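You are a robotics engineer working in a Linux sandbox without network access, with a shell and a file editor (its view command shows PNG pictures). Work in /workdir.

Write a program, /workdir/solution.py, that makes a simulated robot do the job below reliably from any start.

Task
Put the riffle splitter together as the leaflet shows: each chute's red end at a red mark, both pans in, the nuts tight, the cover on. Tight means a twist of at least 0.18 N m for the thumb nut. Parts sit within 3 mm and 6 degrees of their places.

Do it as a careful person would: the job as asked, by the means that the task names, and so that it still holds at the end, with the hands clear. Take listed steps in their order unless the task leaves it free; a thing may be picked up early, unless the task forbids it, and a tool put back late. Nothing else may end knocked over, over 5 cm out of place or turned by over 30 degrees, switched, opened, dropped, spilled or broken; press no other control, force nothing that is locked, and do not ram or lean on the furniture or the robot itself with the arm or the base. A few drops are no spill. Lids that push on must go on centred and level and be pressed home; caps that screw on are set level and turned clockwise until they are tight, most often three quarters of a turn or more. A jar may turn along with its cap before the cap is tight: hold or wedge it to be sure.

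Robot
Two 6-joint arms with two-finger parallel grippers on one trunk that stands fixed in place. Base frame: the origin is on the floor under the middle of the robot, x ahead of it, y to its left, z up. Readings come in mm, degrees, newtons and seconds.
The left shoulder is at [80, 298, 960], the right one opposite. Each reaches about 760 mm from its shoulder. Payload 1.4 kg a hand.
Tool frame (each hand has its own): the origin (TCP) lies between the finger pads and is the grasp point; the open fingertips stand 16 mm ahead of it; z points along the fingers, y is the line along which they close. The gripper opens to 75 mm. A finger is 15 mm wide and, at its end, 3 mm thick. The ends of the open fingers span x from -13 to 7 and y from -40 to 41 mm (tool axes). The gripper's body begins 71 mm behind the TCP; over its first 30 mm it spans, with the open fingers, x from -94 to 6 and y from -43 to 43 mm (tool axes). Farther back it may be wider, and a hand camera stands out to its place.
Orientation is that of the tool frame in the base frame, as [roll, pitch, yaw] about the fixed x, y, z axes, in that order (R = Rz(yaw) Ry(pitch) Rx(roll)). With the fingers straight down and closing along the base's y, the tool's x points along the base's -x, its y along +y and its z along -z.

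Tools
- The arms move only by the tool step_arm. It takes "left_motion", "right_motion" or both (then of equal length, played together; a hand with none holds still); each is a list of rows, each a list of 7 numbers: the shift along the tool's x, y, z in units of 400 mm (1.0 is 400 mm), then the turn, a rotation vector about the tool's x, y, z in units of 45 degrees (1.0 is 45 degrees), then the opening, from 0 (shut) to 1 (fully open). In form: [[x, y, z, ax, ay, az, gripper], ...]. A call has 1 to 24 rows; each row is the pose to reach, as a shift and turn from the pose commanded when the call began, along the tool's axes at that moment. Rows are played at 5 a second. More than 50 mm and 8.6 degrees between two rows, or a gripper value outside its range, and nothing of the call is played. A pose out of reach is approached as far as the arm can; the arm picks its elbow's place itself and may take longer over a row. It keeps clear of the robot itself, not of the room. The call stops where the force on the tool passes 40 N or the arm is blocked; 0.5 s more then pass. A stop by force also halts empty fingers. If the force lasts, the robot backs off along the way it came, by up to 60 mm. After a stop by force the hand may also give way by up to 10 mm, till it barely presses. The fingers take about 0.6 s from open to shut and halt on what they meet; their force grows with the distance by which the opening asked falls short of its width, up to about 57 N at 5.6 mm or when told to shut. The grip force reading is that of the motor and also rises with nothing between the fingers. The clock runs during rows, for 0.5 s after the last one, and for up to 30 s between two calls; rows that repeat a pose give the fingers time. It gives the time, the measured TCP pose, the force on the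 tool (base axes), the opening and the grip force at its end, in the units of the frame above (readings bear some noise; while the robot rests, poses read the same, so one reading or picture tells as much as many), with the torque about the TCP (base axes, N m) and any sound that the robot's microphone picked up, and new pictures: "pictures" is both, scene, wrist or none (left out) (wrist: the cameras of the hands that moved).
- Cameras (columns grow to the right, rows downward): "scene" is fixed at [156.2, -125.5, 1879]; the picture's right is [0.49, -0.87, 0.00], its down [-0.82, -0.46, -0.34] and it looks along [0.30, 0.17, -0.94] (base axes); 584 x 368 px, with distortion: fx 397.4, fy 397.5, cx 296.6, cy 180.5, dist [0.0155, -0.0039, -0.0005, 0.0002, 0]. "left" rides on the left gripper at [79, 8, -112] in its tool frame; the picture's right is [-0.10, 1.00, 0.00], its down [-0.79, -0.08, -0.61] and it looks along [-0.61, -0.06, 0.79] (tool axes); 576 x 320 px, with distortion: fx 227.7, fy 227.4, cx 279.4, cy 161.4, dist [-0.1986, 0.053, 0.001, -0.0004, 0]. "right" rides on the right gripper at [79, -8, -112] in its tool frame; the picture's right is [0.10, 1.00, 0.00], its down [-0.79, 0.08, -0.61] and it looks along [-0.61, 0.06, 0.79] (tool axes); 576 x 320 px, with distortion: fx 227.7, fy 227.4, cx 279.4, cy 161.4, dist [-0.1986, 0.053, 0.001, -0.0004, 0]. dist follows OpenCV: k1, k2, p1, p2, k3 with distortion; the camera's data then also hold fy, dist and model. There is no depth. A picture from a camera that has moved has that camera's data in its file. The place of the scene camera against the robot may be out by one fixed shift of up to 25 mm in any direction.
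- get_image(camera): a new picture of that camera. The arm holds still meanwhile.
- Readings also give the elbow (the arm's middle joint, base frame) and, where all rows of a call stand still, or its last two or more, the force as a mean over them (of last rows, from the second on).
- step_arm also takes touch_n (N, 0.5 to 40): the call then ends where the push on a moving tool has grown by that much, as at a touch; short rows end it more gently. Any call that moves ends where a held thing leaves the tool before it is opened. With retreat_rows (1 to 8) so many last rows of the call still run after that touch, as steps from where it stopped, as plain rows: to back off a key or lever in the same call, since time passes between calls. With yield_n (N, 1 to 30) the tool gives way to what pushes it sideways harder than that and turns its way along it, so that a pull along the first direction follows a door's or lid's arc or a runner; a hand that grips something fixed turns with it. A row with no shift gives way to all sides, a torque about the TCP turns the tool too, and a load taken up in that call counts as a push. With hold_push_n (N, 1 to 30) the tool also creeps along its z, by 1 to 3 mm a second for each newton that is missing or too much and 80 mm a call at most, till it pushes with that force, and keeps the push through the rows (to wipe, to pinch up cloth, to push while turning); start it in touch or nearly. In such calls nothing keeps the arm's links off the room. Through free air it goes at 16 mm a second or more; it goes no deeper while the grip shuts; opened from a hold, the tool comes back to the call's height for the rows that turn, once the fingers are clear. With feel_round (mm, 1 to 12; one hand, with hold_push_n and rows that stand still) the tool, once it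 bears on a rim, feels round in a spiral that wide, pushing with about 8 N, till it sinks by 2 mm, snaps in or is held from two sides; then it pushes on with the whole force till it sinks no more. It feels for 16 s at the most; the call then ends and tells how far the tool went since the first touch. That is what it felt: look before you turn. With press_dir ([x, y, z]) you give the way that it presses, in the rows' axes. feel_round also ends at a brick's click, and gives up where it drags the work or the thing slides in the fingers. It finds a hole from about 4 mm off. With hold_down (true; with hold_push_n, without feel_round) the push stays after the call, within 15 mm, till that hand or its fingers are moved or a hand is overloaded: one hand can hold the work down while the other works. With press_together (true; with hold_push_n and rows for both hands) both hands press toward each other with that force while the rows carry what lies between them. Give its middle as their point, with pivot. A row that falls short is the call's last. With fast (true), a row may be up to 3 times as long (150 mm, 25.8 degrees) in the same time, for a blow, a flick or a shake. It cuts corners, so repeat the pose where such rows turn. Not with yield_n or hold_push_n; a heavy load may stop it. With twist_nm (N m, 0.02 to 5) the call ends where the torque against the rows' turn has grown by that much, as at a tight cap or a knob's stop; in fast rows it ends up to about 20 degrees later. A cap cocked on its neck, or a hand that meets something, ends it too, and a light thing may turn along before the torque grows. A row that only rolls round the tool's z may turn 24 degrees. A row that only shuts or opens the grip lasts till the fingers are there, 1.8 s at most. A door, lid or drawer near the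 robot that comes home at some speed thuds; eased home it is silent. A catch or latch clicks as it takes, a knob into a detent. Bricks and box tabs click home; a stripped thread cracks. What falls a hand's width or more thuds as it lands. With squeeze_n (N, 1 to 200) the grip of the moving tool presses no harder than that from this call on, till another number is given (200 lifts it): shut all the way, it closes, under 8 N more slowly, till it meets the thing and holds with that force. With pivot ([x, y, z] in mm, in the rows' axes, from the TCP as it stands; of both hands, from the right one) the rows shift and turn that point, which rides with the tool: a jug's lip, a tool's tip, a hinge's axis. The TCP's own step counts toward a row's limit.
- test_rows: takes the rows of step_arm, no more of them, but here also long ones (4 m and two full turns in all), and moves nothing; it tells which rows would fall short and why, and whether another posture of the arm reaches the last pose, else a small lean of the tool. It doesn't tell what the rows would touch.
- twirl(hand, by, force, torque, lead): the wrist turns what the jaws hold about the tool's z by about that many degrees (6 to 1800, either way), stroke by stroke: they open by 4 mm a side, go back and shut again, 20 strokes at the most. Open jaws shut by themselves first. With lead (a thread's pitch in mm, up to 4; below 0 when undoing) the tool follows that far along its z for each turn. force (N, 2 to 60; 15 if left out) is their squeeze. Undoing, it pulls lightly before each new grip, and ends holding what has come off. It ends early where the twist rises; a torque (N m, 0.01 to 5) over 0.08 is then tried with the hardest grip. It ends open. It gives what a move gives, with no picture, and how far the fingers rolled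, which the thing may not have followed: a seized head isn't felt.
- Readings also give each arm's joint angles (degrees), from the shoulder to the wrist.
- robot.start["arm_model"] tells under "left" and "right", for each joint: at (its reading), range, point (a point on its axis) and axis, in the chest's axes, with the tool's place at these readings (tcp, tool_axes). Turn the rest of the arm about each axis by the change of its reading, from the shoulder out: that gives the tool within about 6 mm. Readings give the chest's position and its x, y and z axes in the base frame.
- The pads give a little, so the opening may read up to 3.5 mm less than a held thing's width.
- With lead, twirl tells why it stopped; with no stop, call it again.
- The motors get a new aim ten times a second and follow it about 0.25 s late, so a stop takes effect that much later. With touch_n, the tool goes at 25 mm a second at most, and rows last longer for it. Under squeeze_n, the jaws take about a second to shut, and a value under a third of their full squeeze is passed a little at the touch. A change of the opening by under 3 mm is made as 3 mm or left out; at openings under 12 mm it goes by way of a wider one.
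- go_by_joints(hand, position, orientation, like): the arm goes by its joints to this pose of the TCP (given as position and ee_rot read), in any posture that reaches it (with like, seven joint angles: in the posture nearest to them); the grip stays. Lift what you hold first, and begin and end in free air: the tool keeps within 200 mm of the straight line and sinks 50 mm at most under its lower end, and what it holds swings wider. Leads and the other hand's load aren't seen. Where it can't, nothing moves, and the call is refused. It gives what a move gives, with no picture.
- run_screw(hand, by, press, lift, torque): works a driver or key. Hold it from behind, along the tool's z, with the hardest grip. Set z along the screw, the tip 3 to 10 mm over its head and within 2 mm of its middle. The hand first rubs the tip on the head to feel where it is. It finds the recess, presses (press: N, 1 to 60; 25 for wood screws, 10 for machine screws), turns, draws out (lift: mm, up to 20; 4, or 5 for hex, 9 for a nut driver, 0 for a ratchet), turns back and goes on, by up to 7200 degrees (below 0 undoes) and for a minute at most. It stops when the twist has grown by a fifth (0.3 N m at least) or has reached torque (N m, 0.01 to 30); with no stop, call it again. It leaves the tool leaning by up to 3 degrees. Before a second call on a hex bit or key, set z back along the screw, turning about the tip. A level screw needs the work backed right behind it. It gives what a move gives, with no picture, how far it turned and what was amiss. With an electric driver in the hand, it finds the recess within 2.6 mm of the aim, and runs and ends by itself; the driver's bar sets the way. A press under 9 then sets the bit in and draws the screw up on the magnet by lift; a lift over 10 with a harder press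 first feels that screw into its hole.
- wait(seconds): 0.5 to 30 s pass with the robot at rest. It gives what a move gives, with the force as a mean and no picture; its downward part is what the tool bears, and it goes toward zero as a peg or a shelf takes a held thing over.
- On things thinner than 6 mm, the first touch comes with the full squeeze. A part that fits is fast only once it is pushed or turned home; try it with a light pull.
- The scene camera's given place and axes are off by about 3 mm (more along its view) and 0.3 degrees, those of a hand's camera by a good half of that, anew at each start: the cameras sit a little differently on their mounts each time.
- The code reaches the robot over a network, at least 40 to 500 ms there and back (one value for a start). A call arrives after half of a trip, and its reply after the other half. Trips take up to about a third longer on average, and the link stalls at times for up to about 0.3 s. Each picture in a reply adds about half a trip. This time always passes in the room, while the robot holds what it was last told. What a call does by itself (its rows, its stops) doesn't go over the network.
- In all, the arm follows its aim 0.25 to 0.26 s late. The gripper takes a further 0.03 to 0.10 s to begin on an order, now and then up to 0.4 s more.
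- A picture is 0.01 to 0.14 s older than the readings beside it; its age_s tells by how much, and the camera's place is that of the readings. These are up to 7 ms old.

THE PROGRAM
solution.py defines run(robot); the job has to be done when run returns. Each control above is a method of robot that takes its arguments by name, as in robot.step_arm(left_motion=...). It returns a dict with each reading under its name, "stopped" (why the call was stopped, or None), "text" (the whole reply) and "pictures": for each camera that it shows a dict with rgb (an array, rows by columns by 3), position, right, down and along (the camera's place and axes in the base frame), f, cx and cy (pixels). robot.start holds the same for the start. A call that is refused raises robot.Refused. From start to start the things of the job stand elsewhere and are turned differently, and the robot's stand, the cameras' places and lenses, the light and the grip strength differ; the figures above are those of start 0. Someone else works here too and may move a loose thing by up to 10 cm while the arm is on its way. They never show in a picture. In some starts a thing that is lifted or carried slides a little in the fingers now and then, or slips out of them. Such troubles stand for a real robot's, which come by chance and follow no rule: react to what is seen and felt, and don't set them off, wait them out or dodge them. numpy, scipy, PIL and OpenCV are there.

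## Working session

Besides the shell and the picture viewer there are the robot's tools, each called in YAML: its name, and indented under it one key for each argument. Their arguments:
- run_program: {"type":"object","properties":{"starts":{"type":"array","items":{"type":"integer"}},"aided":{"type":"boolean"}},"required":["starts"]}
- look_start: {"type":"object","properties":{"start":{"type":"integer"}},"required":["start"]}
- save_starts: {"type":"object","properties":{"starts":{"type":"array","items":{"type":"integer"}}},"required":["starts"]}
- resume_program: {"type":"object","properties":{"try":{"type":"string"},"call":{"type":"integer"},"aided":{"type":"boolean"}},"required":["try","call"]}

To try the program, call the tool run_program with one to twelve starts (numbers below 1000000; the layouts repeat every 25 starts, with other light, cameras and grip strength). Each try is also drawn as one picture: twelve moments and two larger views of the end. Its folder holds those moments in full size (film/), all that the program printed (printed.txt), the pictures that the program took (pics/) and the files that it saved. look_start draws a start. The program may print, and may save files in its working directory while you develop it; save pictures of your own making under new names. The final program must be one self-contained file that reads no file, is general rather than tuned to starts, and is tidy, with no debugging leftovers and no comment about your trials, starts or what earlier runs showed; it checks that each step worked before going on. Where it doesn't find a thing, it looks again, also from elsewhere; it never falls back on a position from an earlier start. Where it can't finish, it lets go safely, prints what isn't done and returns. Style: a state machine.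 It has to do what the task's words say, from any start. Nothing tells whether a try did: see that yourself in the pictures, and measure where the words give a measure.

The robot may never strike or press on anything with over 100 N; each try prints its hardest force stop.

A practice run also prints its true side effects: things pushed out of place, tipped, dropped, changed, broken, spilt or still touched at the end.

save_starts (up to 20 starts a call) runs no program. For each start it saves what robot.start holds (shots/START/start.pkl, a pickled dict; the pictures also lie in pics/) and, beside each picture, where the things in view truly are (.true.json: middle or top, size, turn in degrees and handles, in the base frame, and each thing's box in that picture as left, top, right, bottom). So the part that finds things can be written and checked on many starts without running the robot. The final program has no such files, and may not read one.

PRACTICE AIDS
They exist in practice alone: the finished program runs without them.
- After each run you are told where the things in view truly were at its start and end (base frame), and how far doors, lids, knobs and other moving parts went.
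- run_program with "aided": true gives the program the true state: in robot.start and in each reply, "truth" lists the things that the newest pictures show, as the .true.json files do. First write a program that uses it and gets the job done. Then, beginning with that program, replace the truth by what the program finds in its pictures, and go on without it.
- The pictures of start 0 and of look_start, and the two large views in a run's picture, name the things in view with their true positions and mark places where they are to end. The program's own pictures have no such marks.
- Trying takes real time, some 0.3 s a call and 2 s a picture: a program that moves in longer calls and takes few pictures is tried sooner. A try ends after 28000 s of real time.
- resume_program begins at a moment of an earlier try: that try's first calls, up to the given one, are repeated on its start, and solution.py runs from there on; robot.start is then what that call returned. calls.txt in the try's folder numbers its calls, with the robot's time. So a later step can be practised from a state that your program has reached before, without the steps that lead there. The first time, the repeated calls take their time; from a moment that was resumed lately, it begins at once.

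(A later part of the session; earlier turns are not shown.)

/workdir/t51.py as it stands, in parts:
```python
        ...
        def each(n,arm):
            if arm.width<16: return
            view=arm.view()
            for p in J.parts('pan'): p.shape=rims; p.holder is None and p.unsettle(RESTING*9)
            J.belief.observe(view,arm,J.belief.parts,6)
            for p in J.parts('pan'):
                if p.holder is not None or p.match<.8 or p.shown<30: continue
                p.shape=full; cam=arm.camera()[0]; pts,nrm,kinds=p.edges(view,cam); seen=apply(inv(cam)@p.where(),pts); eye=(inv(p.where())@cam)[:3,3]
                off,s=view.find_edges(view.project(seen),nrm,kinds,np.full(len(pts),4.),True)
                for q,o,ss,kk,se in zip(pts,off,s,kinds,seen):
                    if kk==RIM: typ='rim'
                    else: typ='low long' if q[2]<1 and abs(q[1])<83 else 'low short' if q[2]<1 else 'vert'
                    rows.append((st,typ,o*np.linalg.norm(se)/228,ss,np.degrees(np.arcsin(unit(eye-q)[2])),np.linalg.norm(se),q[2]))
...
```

View /workdir/tmp/a.png

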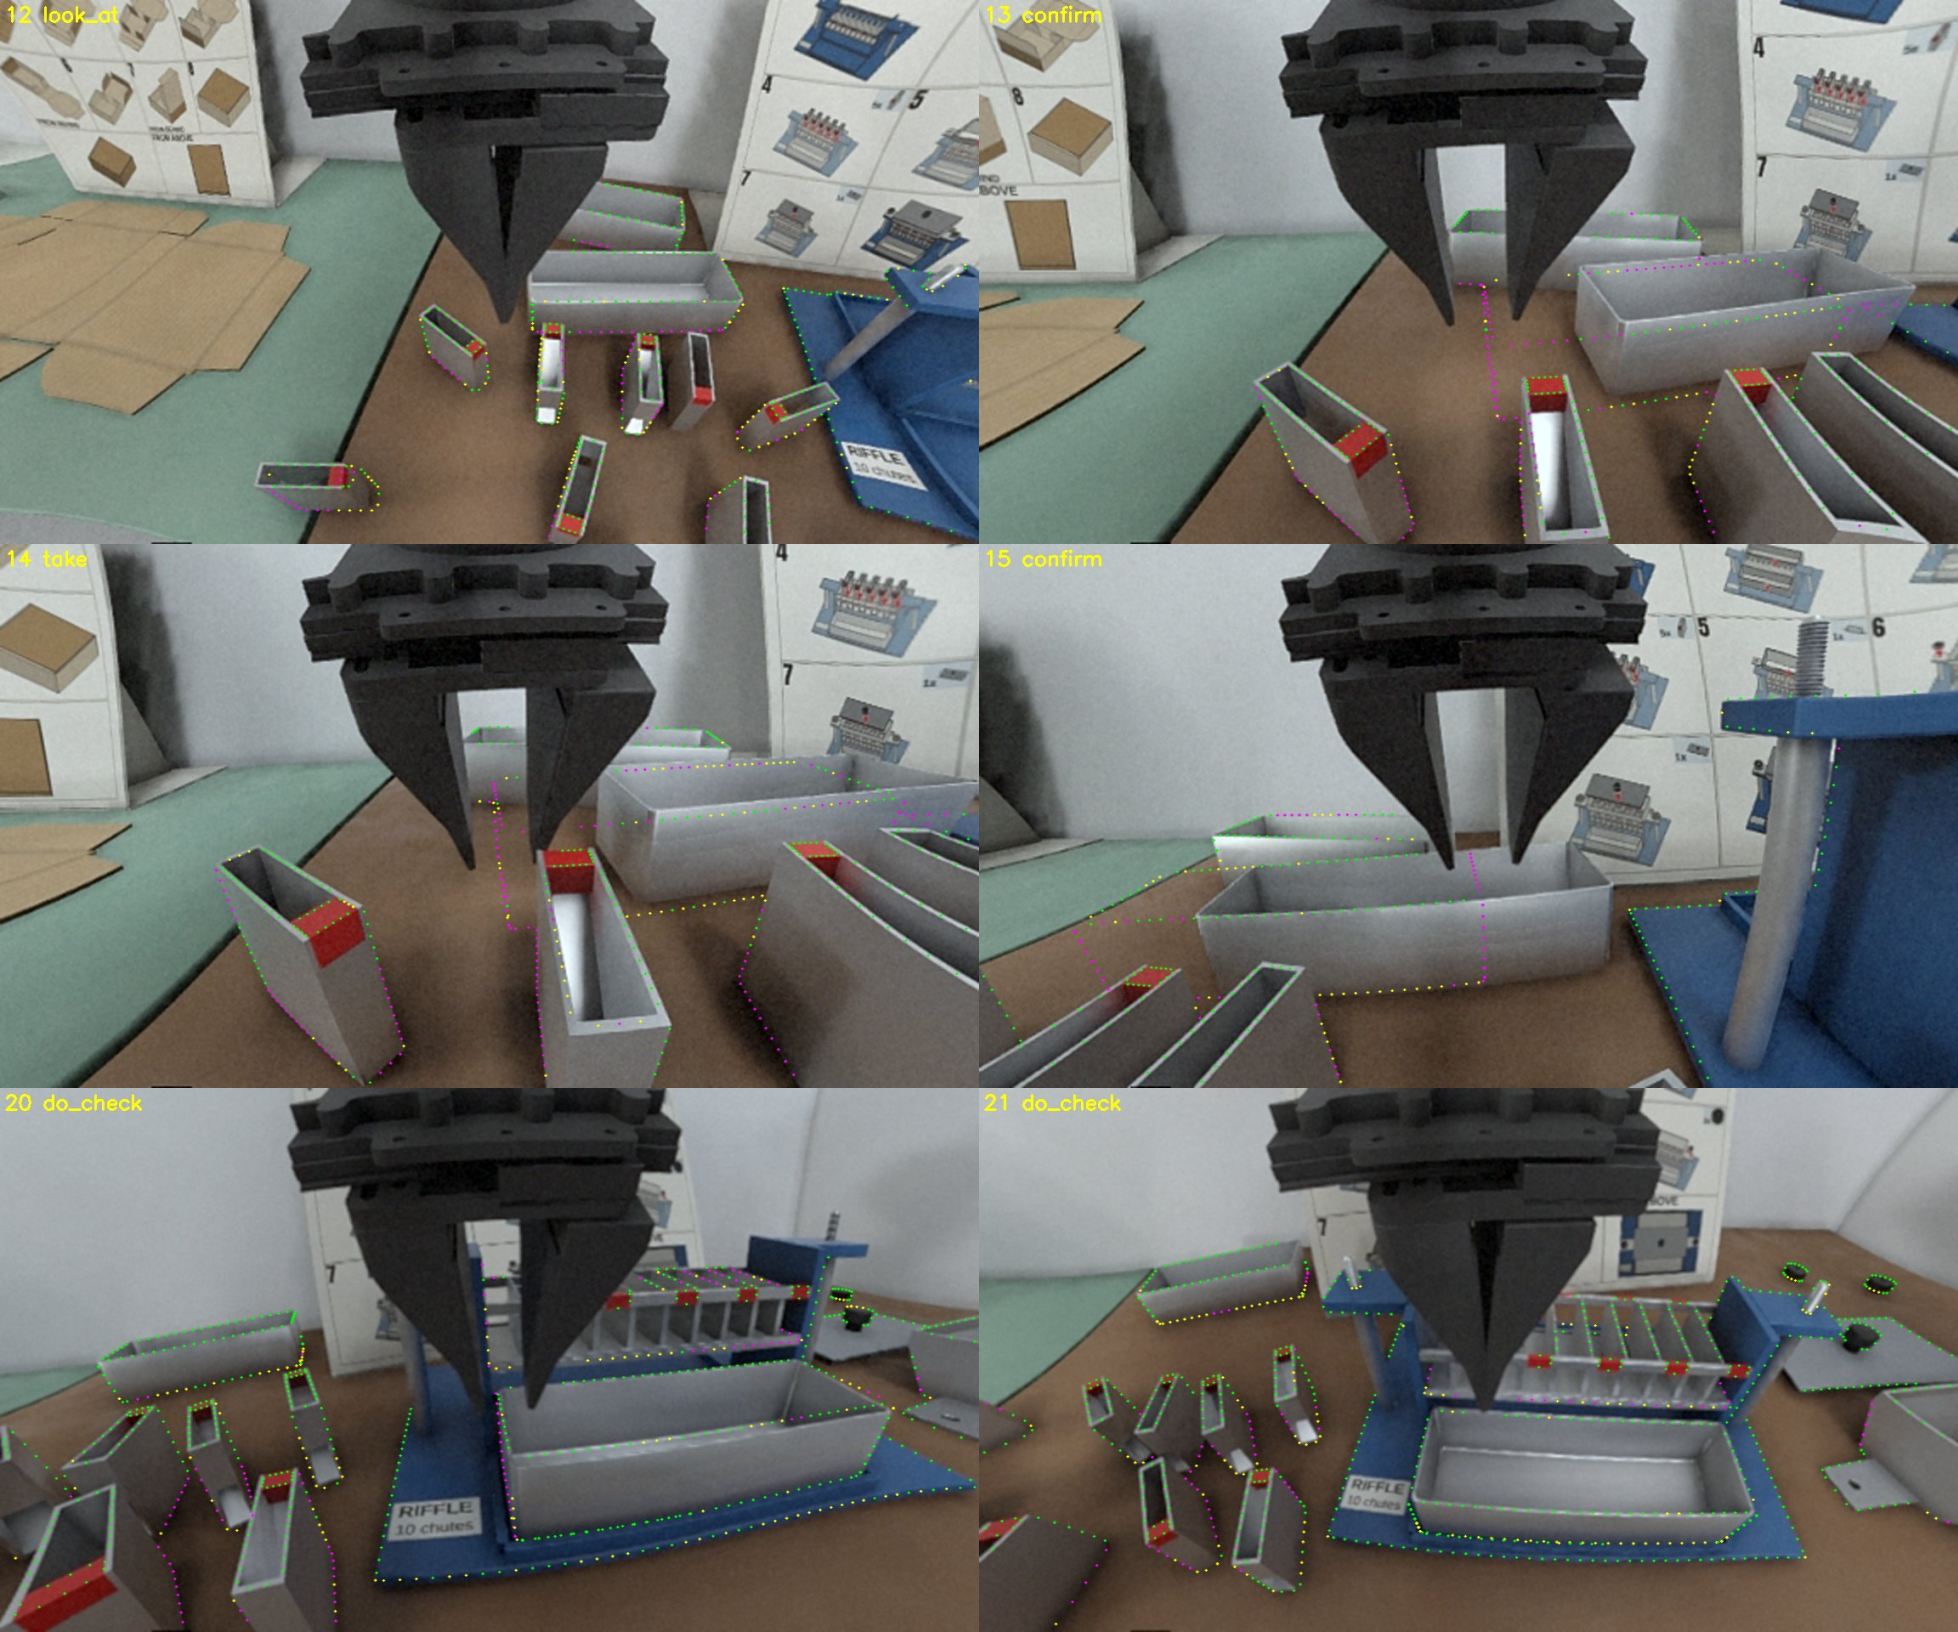

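```bash
cd /workdir; sed -e 's/off,s=view.find_edges(view.project(seen),nrm,kinds,np.full(len(pts),4.),True)/off,s=view.find_edges(view.project(seen),np.where((kinds==RIM)[:,None],nrm,-nrm),np.where(kinds==RIM,RIM,DARK),np.full(len(pts),2.5),True); off=-off/' t51.py > t53.py; python t53.py 2>&1 | sed 's/np.float[0-9]*//g' | sed -n 6,20p
python - <<'EOF'
import re,glob,collections,numpy as np
D=collections.defaultdict(list)
for f in glob.glob('/workdir/runs/02[12]_start*/log.txt')+glob.glob('/workdir/runs/018_start*/log.txt'):
    kind=None
    for l in open(f):
        m=re.search(r'MOVE (\w+) \[([^\]]*)\]',l)
        if m: kind=m[1]; z=float(m[2].split()[2])
        m=re.search(r'take \[.*\] width ([\d.]+) (\d+) ([\d.]+)',l)
        if m and z<5: D[kind,float(m[1])>.9].append((float(m[3]),int(m[2])))
for k,v in sorted(D.items()): print(k,len(v),sorted(v)[:9],np.median([a for a,b in v]))
EOF
```

```text
low long 1653 found 0.92 mm pct [-0.8   0.03  0.69  1.21  1.7 ] strength 0.31
   elev 0 25 241 [-0.77 -0.14  0.46]
   elev 25 35 465 [0.22 0.79 1.29]
   elev 35 45 514 [0.48 0.97 1.39]
   elev 45 90 307 [0.17 0.56 1.02]
low short 750 found 0.93 mm pct [-0.54  0.08  0.7   1.39  1.87] strength 0.57
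   elev 0 25 82 [-0.54  0.51  1.72]
   elev 25 35 188 [0.38 0.84 1.68]
   elev 35 45 235 [0.2  0.73 1.12]
   elev 45 90 195 [-0.    0.32  1.32]
vert 1706 found 0.84 mm pct [-1.59 -0.57  0.31  1.14  1.97] strength 0.46
   elev 0 25 416 [-0.71  0.28  1.39]
   elev 25 35 558 [-0.58  0.17  0.93]
   elev 35 45 294 [-0.66  0.27  1.25]
   elev 45 90 161 [-0.18  0.73  1.66]
('chute', False) 3 [(0.36, 55), (0.66, 58), (0.67, 64)] 0.66
('chute', True) 206 [(0.0, 0), (0.0, 0), (0.0, 0), (0.27, 26), (0.29, 59), (0.31, 59), (0.31, 70), (0.33, 61), (0.34, 59)] 0.63
('cover', False) 1 [(0.01, 103)] 0.01
('cover', True) 14 [(0.94, 140), (0.95, 123), (0.96, 107), (0.96, 109), (0.97, 106), (0.97, 110), (0.97, 115), (0.97, 150), (0.98, 133)] 0.97
('hopper', False) 1 [(0.23, 186)] 0.23
('hopper', True) 15 [(0.47, 232), (0.55, 231), (0.58, 232), (0.58, 234), (0.58, 234), (0.6, 228), (0.61, 233), (0.63, 233), (0.63, 238)] 0.63
('nut', False) 3 [(0.41, 29), (0.45, 33), (0.76, 29)] 0.45
('nut', True) 37 [(0.24, 38), (0.34, 29), (0.41, 29), (0.41, 32), (0.48, 29), (0.53, 34), (0.54, 35), (0.59, 29), (0.6, 35)] 0.75
('pan', False) 4 [(0.22, 129), (0.35, 153), (0.38, 124), (0.39, 127)] 0.365
('pan', True) 59 [(0.1, 151), (0.11, 140), (0.34, 146), (0.38, 165), (0.38, 167), (0.43, 115), (0.45, 159), (0.46, 125), (0.49, 168)] 0.57
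```

```bash
cd /workdir; wc -l src/*.py; cat solution.py; ls runs | tail -12
```

```text
   115 src/a_geo.py
   154 src/b_shape.py
   152 src/c_parts.py
    54 src/d_kin.py
   100 src/e_view.py
   277 src/f_belief.py
   189 src/f_find.py
    62 src/g_grips.py
   346 src/h_arm.py
   262 src/i_plan.py
   193 src/j_eyes.py
   294 src/k_hands.py
    93 src/l_nuts.py
   229 src/m_job.py
  2520 total
exec(open('/workdir/dev.py').read()); exec(open('/workdir/devlog.py').read())
PANS_ONLY=True
def run(robot):
    robot=ROB[0]=Logged(robot); J=Job(robot)
    if PANS_ONLY:
        robot.cap=220; choose=J.do_choose
        def do_choose():
            if all(J.occupant(step[0]) for step in J.steps[:2]) and not J.unchecked: raise Capped
            return choose()
        J.do_choose=do_choose
    try: J.run()
    except Capped: note('CAPPED'); print('capped at',robot.n)
    except Exception:
        import traceback; note('CRASH',traceback.format_exc()); print('CRASH')
    dump_state(J)
021_start114
021_start123
021_start124
022_start101
022_start104
022_start105
022_start106
022_start108
022_start110
022_start123
022_start124
tmp
```

```bash
cd /workdir; cat src/a_geo.py src/b_shape.py src/c_parts.py
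```

```text
from collections import Counter, defaultdict, namedtuple
from contextlib import suppress
from enum import Enum
from itertools import islice, product, takewhile

import cv2
import numpy as np
from scipy.linalg import block_diag
from scipy.ndimage import gaussian_filter1d
from scipy.sparse.csgraph import dijkstra
from scipy.spatial.transform import Rotation

# ---------------------------------------------------------------- geometry
# Lengths are in mm, angles in degrees; a pose is a 4 x 4 matrix.

EX, EY, EZ = np.eye(3)
SAME = np.eye(4)


def unit(v):
    v = np.asarray(v, float)
    return v / np.maximum(np.linalg.norm(v, axis=-1, keepdims=True), 1e-9)


def shift(x=0.0, y=0.0, z=0.0):
    T = np.eye(4)
    T[:3, 3] = x, y, z
    return T


def turn(vector):
    T = np.eye(4)
    T[:3, :3] = cv2.Rodrigues(np.radians(np.asarray(vector, float)))[0]
    return T


def rx(angle):
    return turn(EX * angle)


def ry(angle):
    return turn(EY * angle)


def rz(angle):
    return turn(EZ * angle)


def inv(T):
    U = np.eye(4)
    U[:3, :3] = T[:3, :3].T
    U[:3, 3] = -T[:3, :3].T @ T[:3, 3]
    return U


def apply(T, points):
    return np.asarray(points, float) @ T[:3, :3].T + T[:3, 3]


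def rotvec(T):
    return Rotation.from_matrix(T[:3, :3]).as_rotvec(degrees=True)


def nudge(T, d):
    """T shifted by d[:3] and turned about its own origin by d[3:], both along the outer axes."""
    U = turn(d[3:]) @ T
    U[:3, 3] = T[:3, 3] + d[:3]
    return U


def gap(A, B):
    """The nudge that takes A to B."""
    return np.r_[B[:3, 3] - A[:3, 3], rotvec(B @ inv(A))]


def yaw_of(T):
    return float(np.degrees(np.arctan2(T[1, 0] - T[0, 1], T[0, 0] + T[1, 1])))


def tilt_of(T):
    return float(np.degrees(np.arccos(np.clip(T[2, 2], -1, 1))))


def wrap(angle, period=360.0):
    return (angle + period / 2) % period - period / 2


def flat(x, y, z, yaw):
    return shift(x, y, z) @ rz(yaw)


def skew(v):
    return np.array([[0, -v[2], v[1]], [v[2], 0, -v[0]], [-v[1], v[0], 0.0]])


def lever(source, target):
    """Matrix that re-expresses a nudge about the point source as one about the point target."""
    M = np.eye(6)
    M[:3, 3:] = -skew(np.asarray(target) - source) * np.radians(1)
    return M


def spread(*sigmas):
    return np.diag(np.square(np.array(sigmas, float)))


def about(T, cov):
    """Covariance along a part's own axes of a small motion that is given at the pose T on that part."""
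    M = block_diag(T[:3, :3], T[:3, :3])
    M = lever(T[:3, 3], np.zeros(3)) @ M
    return M @ cov @ M.T


def corners_of(xs, ys, zs):
    return np.array([(x, y, z) for x in xs for y in ys for z in zs], float)

# ---------------------------------------------------------------- shapes

NOTHING, BLUE, STEEL, BLACK, BENCH, RED = range(6)      # materials
HUE, REDNESS, DARK, RIDGE, RIM = range(5)               # what marks an edge in a picture
FACES = ((0, 3, 2, 1), (4, 5, 6, 7), (0, 1, 5, 4), (1, 2, 6, 5), (2, 3, 7, 6), (3, 0, 4, 7))
PLANES = 10
LOWER = 'lower'                                         # an outline without the top edges


class Shape:
    """Convex solids, and the edges and bright rims on them that a camera can follow."""

    def __init__(self, grain=9):
        self.grain = grain
        self.planes = np.zeros((0, PLANES, 4))
        self.materials = np.zeros(0, int)
        self.edges, self.rims, self.rods = [], [], []
        self.skin = np.zeros((0, 3))

    def _solid(self, planes, material, skin):
        planes = planes + planes[:1] * (PLANES - len(planes))
        self.planes = np.concatenate([self.planes, [planes]])
        self.materials = np.append(self.materials, material)
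        self.skin = np.vstack([self.skin, skin])
        self.low, self.high = self.skin.min(0), self.skin.max(0)
        self.middle = (self.low + self.high) / 2
        self.radius = np.linalg.norm(self.skin - self.middle, axis=1).max() + 1

    def block(self, corners, material, outline=True):
        """A solid with two four-cornered ends."""
        c = np.array(corners, float)
        planes, skin, sides = [], [], {}
        for face in FACES:
            p = c[list(face)]
            n = unit(np.cross(p[2] - p[0], p[3] - p[1]))
            n = n * np.sign(n @ (p.mean(0) - c.mean(0)))
            planes.append([*n, (p @ n).max()])
            u, v = np.meshgrid(*[np.linspace(0, 1, int(np.linalg.norm(p[k] - p[0]) / self.grain) + 2) for k in (1, 3)])
            u, v = u.reshape(-1, 1), v.reshape(-1, 1)
            skin.append((1 - v) * ((1 - u) * p[0] + u * p[1]) + v * ((1 - u) * p[3] + u * p[2]))
            for i, j in zip(face, face[1:] + face[:1]):
                sides.setdefault((min(i, j), max(i, j)), []).append(n)
        self._solid(planes, material, np.unique(np.vstack(skin).round(1), axis=0))
        if outline:
            self.edges += [(c[i], c[j], n[0], n[1], material) for (i, j), n in sides.items()
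                           if outline != LOWER or i < 4]

    def box(self, xs, ys, zs, material, outline=True):
        ring = ((0, 0), (1, 0), (1, 1), (0, 1))
        self.block([(xs[i], ys[j], z) for z in zs for i, j in ring], material, outline)

    def rod(self, a, b, radius, material, outline=True):
        a, b = np.array(a, float), np.array(b, float)
        w = unit(b - a)
        u = unit(np.cross(w, EX if abs(w[0]) < 0.9 else EY))
        ring = [np.cos(t) * u + np.sin(t) * np.cross(w, u) for t in np.arange(8) * np.pi / 4]
        planes = [[*n, n @ a + radius * 0.97] for n in ring] + [[*w, w @ b], [*-w, -w @ a]]
        stops = np.linspace(a, b, int(np.linalg.norm(b - a) / self.grain) + 2)
        self._solid(planes, material, np.vstack([stops + radius * n for n in ring]))
        if outline:
            self.rods.append((a, b, radius, material))

    def tub(self, bottom, top, zs, wall, outline):
        """Four walls that lean outward; bottom and top are the outer half sizes."""
        ring = ((-1, -1), (1, -1), (1, 1), (-1, 1))
        for s, t in zip(ring, ring[1:] + ring[:1]):
            self.block([(k[0] * (size[0] - inset), k[1] * (size[1] - inset), z)
                        for size, z in zip((bottom, top), zs)
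                        for k, inset in ((s, 0), (t, 0), (t, wall), (s, wall))], STEEL, outline)

    def rim(self, a, b, kind=RIDGE):
        """The top of a thin wall: a RIDGE shows as a bright line, a RIM also as any step in brightness."""
        self.rims.append((np.array(a, float), np.array(b, float), np.cross(np.subtract(b, a), EZ), EZ, kind))

    def rims_round(self, x, y, z, kind):
        for k in (1, -1):
            self.rim((k * x, 4 - y, z), (k * x, y - 4, z), kind)
            self.rim((4 - x, k * y, z), (x - 4, k * y, z), kind)

    def mark(self, a, b, out, face):
        """The border of a red patch on a face."""
        self.rims.append((np.array(a, float), np.array(b, float), out, face, REDNESS))

    def outline(self, eye, spacing):
        """Points of the outline seen from eye, each with its tangent, outward way, material and fixed kind."""
        rows = []

        def line(a, b, out, material, kind=-1):
            length = np.linalg.norm(b - a)
            count = max(1, round(length / spacing * (2 if kind == REDNESS and self.radius < 50 else 1)))
            points = a + np.outer((np.arange(count) + 0.5) / count, b - a)
            rows.append(np.hstack([points, np.tile([*(b - a) / length, *out, material, kind], (count, 1))]))

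        for a, b, n, m, material in self.edges:
            if (n @ (eye - a) > 0) != (m @ (eye - a) > 0):
                line(a, b, n + m, material)
        for a, b, out, face, kind in self.rims:
            if kind == RIM or face @ unit(eye - a) > 0.15:
                line(a, b, unit(out), STEEL, kind)
        for a, b, radius, material in self.rods:
            w = unit(b - a)
            toward = eye - a - w * (w @ (eye - a))
            u = unit(toward)
            v = np.cross(w, u)
            graze = np.arccos(min(radius / np.linalg.norm(toward), 1))
            for t in (graze, -graze):
                n = np.cos(t) * u + np.sin(t) * v
                line(a + radius * n, b + radius * n, n, material)
            count = max(3, round(np.pi * radius / spacing * 1.5))
            for end, way in ((a, -w), (b, w)):
                arc = (-graze, graze) if way @ (eye - end) < 0 else (graze, 2 * np.pi - graze)
                for t in np.linspace(*arc, count + 2)[1:-1]:
                    n = np.cos(t) * u + np.sin(t) * v
                    rows.append([[*(end + radius * n), *np.cross(w, n), *(n + way), material, -1]])
        rows = np.vstack(rows)
        return rows[:, :3], rows[:, 3:6], rows[:, 6:9], rows[:, 9].astype(int), rows[:, 10].astype(int)

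    def cast(self, eye, rays):
        """Distance to the first solid along each ray, and its material."""
        normals = self.planes[..., :3].astype(np.float32)
        room = (self.planes[..., 3] - self.planes[..., :3] @ eye).astype(np.float32)
        rate = np.einsum('spk,rk->psr', normals, rays.astype(np.float32), optimize=True)
        t = room.T[..., None] / np.where(np.abs(rate) < 1e-7, np.float32(1e-7), rate)
        enter = np.where(rate < -1e-7, t, -np.inf).max(0)
        leave = np.where(rate < -1e-7, np.inf, t).min(0)
        enter[(enter > leave) | (enter < 0)] = np.inf
        distance = enter.min(0)
        return distance, np.where(np.isfinite(distance), self.materials[enter.argmin(0)], NOTHING)

    def distance(self, points):
        """How far each point is at least from the solids; negative inside."""
        over = np.einsum('spk,rk->psr', self.planes[..., :3], points, optimize=True)
        return (over - self.planes[..., 3].T[..., None]).max(0).min(0)


def clearance(movers, obstacles, enough=30.0):
    """Least distance, up to enough, from placed shapes to the bench and to other placed shapes."""
    for a, A in movers:
        enough = min(enough, (a.skin @ A[2, :3]).min() + A[2, 3])
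        middle = apply(A, a.middle)
        for b, B in obstacles:
            inside = (middle - B[:3, 3]) @ B[:3, :3]
            if np.linalg.norm(inside - inside.clip(b.low, b.high)) > a.radius + enough:
                continue
            local = inv(B) @ A
            for points, solid in ((apply(local, a.skin), b), (apply(inv(local), b.skin), a)):
                points = points[((points > solid.low - enough) & (points < solid.high + enough)).all(1)]
                if len(points):
                    enough = min(enough, solid.distance(points).min())
            if enough < -3:
                return enough
    return enough


# ---------------------------------------------------------------- the parts
# Each part has its origin in the middle of its underside, z up. The frame, the pans, the hopper and
# the cover are long in y; a chute is long in x, with its red end toward +x.

COUNTS = dict(hopper=1, cover=1, pan=2, chute=10, nut=2)
PLATE_TOP, RIM_TOP, SLOT_FLOOR, RAIL_TOP, SHELF_TOP, STUD_TOP = 7.4, 15.5, 62.0, 92.5, 113.3, 131.0
SLOT_PITCH, BAY_X, STUD_Y = 18.03, 61.2, 128.3
CHUTE_END, PAN_END, PLUG = 26.0, 87.0, (42, 90)   # half lengths, and half sizes of the cover's plug
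NUT_SEAT, NUT_LOOSE, COVER_SEAT = 117.4, 123.3, 151.3
FLIP = shift(z=25) @ ry(90) @ rz(180) @ shift(z=-25)    # swaps a chute's open top and its red end, which look much alike


def frame_shape():
    s = Shape()
    s.box((-100, 100), (-142, 142), (6.6, PLATE_TOP), BLUE)
    s.box((-30, 30), (-89.2, 89.2), (SLOT_FLOOR - 1, SLOT_FLOOR), STEEL)
    for k in (1, -1):
        s.box((-29.3, 29.3), (k * 89.2, k * 94.4), (PLATE_TOP, SHELF_TOP), BLUE)
        s.box((-15.9, 15.9), (k * 94.4, k * 142.3), (SHELF_TOP - 7, SHELF_TOP), BLUE)
        s.box((k * 93, k * 97), (-93, 93), (PLATE_TOP, RIM_TOP), BLUE)
        s.box((-93, 93), (k * 89, k * 93), (PLATE_TOP, RIM_TOP), BLUE, False)
        s.rod((0, k * STUD_Y, SHELF_TOP), (0, k * STUD_Y, STUD_TOP), 3.3, STEEL)
        s.rod((0, k * STUD_Y, 8), (0, k * STUD_Y, 107), 5, STEEL, False)
        inner, outer, low = k * 27, k * 29.1, 86.2
        s.box((inner, outer), (-89.2, 89.2), (low, RAIL_TOP), STEEL, False)
        for y in k * SLOT_PITCH * np.arange(4.5, -4, -2):
            for end in (1, -1):
                s.mark((inner, y + end * 5.8, RAIL_TOP), (outer, y + end * 5.8, RAIL_TOP), end * EY, EZ)
                s.mark((outer, y + end * 5.8, low), (outer, y + end * 5.8, RAIL_TOP), end * EY, k * EX)
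            s.mark((inner, y - 4, RAIL_TOP), (inner, y + 4, RAIL_TOP), -k * EX, EZ)
            s.mark((outer, y - 4, low), (outer, y + 4, low), -EZ, k * EX)
    for y in SLOT_PITCH * np.arange(-4, 5):
        s.box((-27, 27), (y - .8, y + .8), (SLOT_FLOOR, 92), STEEL, False)
        s.rim((-24, y, 92), (24, y, 92))
    return s


def chute_shape():
    s = Shape()
    s.box((-25.9, 25.9), (-7.3, 7.3), (0, 50), STEEL, LOWER)
    s.box((18.5, 26), (-5.75, 5.75), (42.5, 50.1), RED, False)
    for k in (1, -1):
        s.rim((-24, k * 6.45, 50), (16, k * 6.45, 50))
        s.mark((19, k * 5.75, 50), (25.5, k * 5.75, 50), k * EY, EZ)
    s.mark((18.5, -4.5, 50), (18.5, 4.5, 50), -EX, EZ)
    s.mark((25.8, -4.5, 50), (25.8, 4.5, 50), EX, EZ)
    s.rim((-25.1, -4.5, 50), (-25.1, 4.5, 50))
    return s


def toppled_shape():
    """A chute that may lie any way up: a plain box, with a red patch on each of the faces that meet at the red corner."""
    s = Shape()
    s.box((-25.5, 25.5), (-7.3, 7.3), (-.5, 50.5), STEEL)
    s.box((18.2, 25.6), (-5.75, 5.75), (43.2, 50.6), RED, False)
    for T in (SAME, FLIP):
        for a, b, out in (((19, 5.75), (25, 5.75), EY), ((19, -5.75), (25, -5.75), -EY), ((18.2, -4.5), (18.2, 4.5), -EX)):
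            s.mark(*apply(T, [(*a, 50.5), (*b, 50.5)]), T[:3, :3] @ out, T[:3, 2])
    return s


def pan_shape():
    s = Shape()
    s.tub((26.5, 85.8), (29.6, PAN_END), (0, 42), 1.2, LOWER)
    s.box((-26.5, 26.5), (-85.8, 85.8), (0, 1), STEEL, False)
    s.rims_round(29, 86.4, 42, RIM)
    return s


def hopper_shape():
    s = Shape()
    s.tub((26.3, 94), (46.1, 94.2), (0, 37.5), 2, LOWER)
    s.tub((46.1, 94.2), (46.1, 94.2), (37.5, 46), 2, False)
    for k in (1, -1):
        s.box((-15.5, 15.5), (k * 94, k * 142), (0, 3.8), STEEL)
    s.rims_round(45.1, 93.2, 46, RIDGE)
    return s


def cover_shape():
    s = Shape()
    s.box((-47, 47), (-95, 95), (9, 9.5), STEEL)
    s.rod((0, 0, 20.4), (0, 0, 33), 12.4, BLACK)
    s.rod((0, 0, 9.5), (0, 0, 20.4), 6, BLACK, False)
    s.box((-PLUG[0], PLUG[0]), (-PLUG[1], PLUG[1]), (0, 9), STEEL, False)
    return s


def nut_shape():
    s = Shape()
    s.rod((0, 0, 6), (0, 0, 16), 13, BLACK)
    s.rod((0, 0, 0), (0, 0, 6), 7, BLACK, False)
    return s


def leaflet_shape():
    """The leaflet leans back; its origin is the middle of its foot."""
    s = Shape(60)
    s.block([(x, y, z) for z, near in ((0, 0), (280, 101)) for x, y in ((near, -210), (110, -210), (110, 210), (near, 210))],
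            STEEL, False)
    return s


SHAPES = dict(frame=frame_shape(), chute=chute_shape(), pan=pan_shape(), hopper=hopper_shape(), cover=cover_shape(),
              nut=nut_shape(), leaflet=leaflet_shape(), toppled=toppled_shape())


def lift(shape, pose):
    """The height of the highest corner of a part's underside."""
    return apply(pose, corners_of(*zip(shape.low[:2], shape.high[:2]), (0,)))[:, 2].max()


def finger_corners(width, side):
    """Corners of a finger's hull in the tool frame."""
    steps = ((16, -3, 3), (-10, -27, 7.6), (-40, -55, 19.6), (-55, -94, 25), (-71, -94, 25))
    return np.array([(x, side * (width / 2 + y), z) for z, back, thick in steps for x in (6, back) for y in (0, thick)])


def finger_shape(side):
    s = Shape(7)
    steps = ((16, -8, 3), (-12.5, -29, 7.3), (-40, -55, 18.7), (-58, -94, 20))
    rings = [[(6.5, 0, z), (back, 0, z), (back, side * thick, z), (6.5, side * thick, z)] for z, back, thick in steps]
    for lower, upper in zip(rings, rings[1:]):
        s.block(lower + upper, BLACK, False)
    return s


def palm_shape():
    """The gripper's body and the wrist, with some room to spare."""
    s = Shape(14)
    s.box((-97, 8), (-45, 45), (-104, -53), BLACK, False)
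    s.rod((-44, 0, -104), (-44, 0, -205), 38, BLACK, False)
    return s


def camera_shape(sign):
    s = Shape(12)
    s.box((69, 105), (9 * sign - 18, 9 * sign + 18), (-140, -102), BLACK, False)
    s.rod((-10, 0, -122), (72, 0, -122), 11, BLACK, False)
    return s


FINGERS = {side: finger_shape(side) for side in (1, -1)}
CAMERAS = {sign: camera_shape(sign) for sign in (1, -1)}
PALM = palm_shape()


def hand_pieces(sign, tool, width):
    return ([(FINGERS[side], tool @ shift(y=side * width / 2)) for side in (1, -1)]
            + [(PALM, tool), (CAMERAS[sign], tool)])
```

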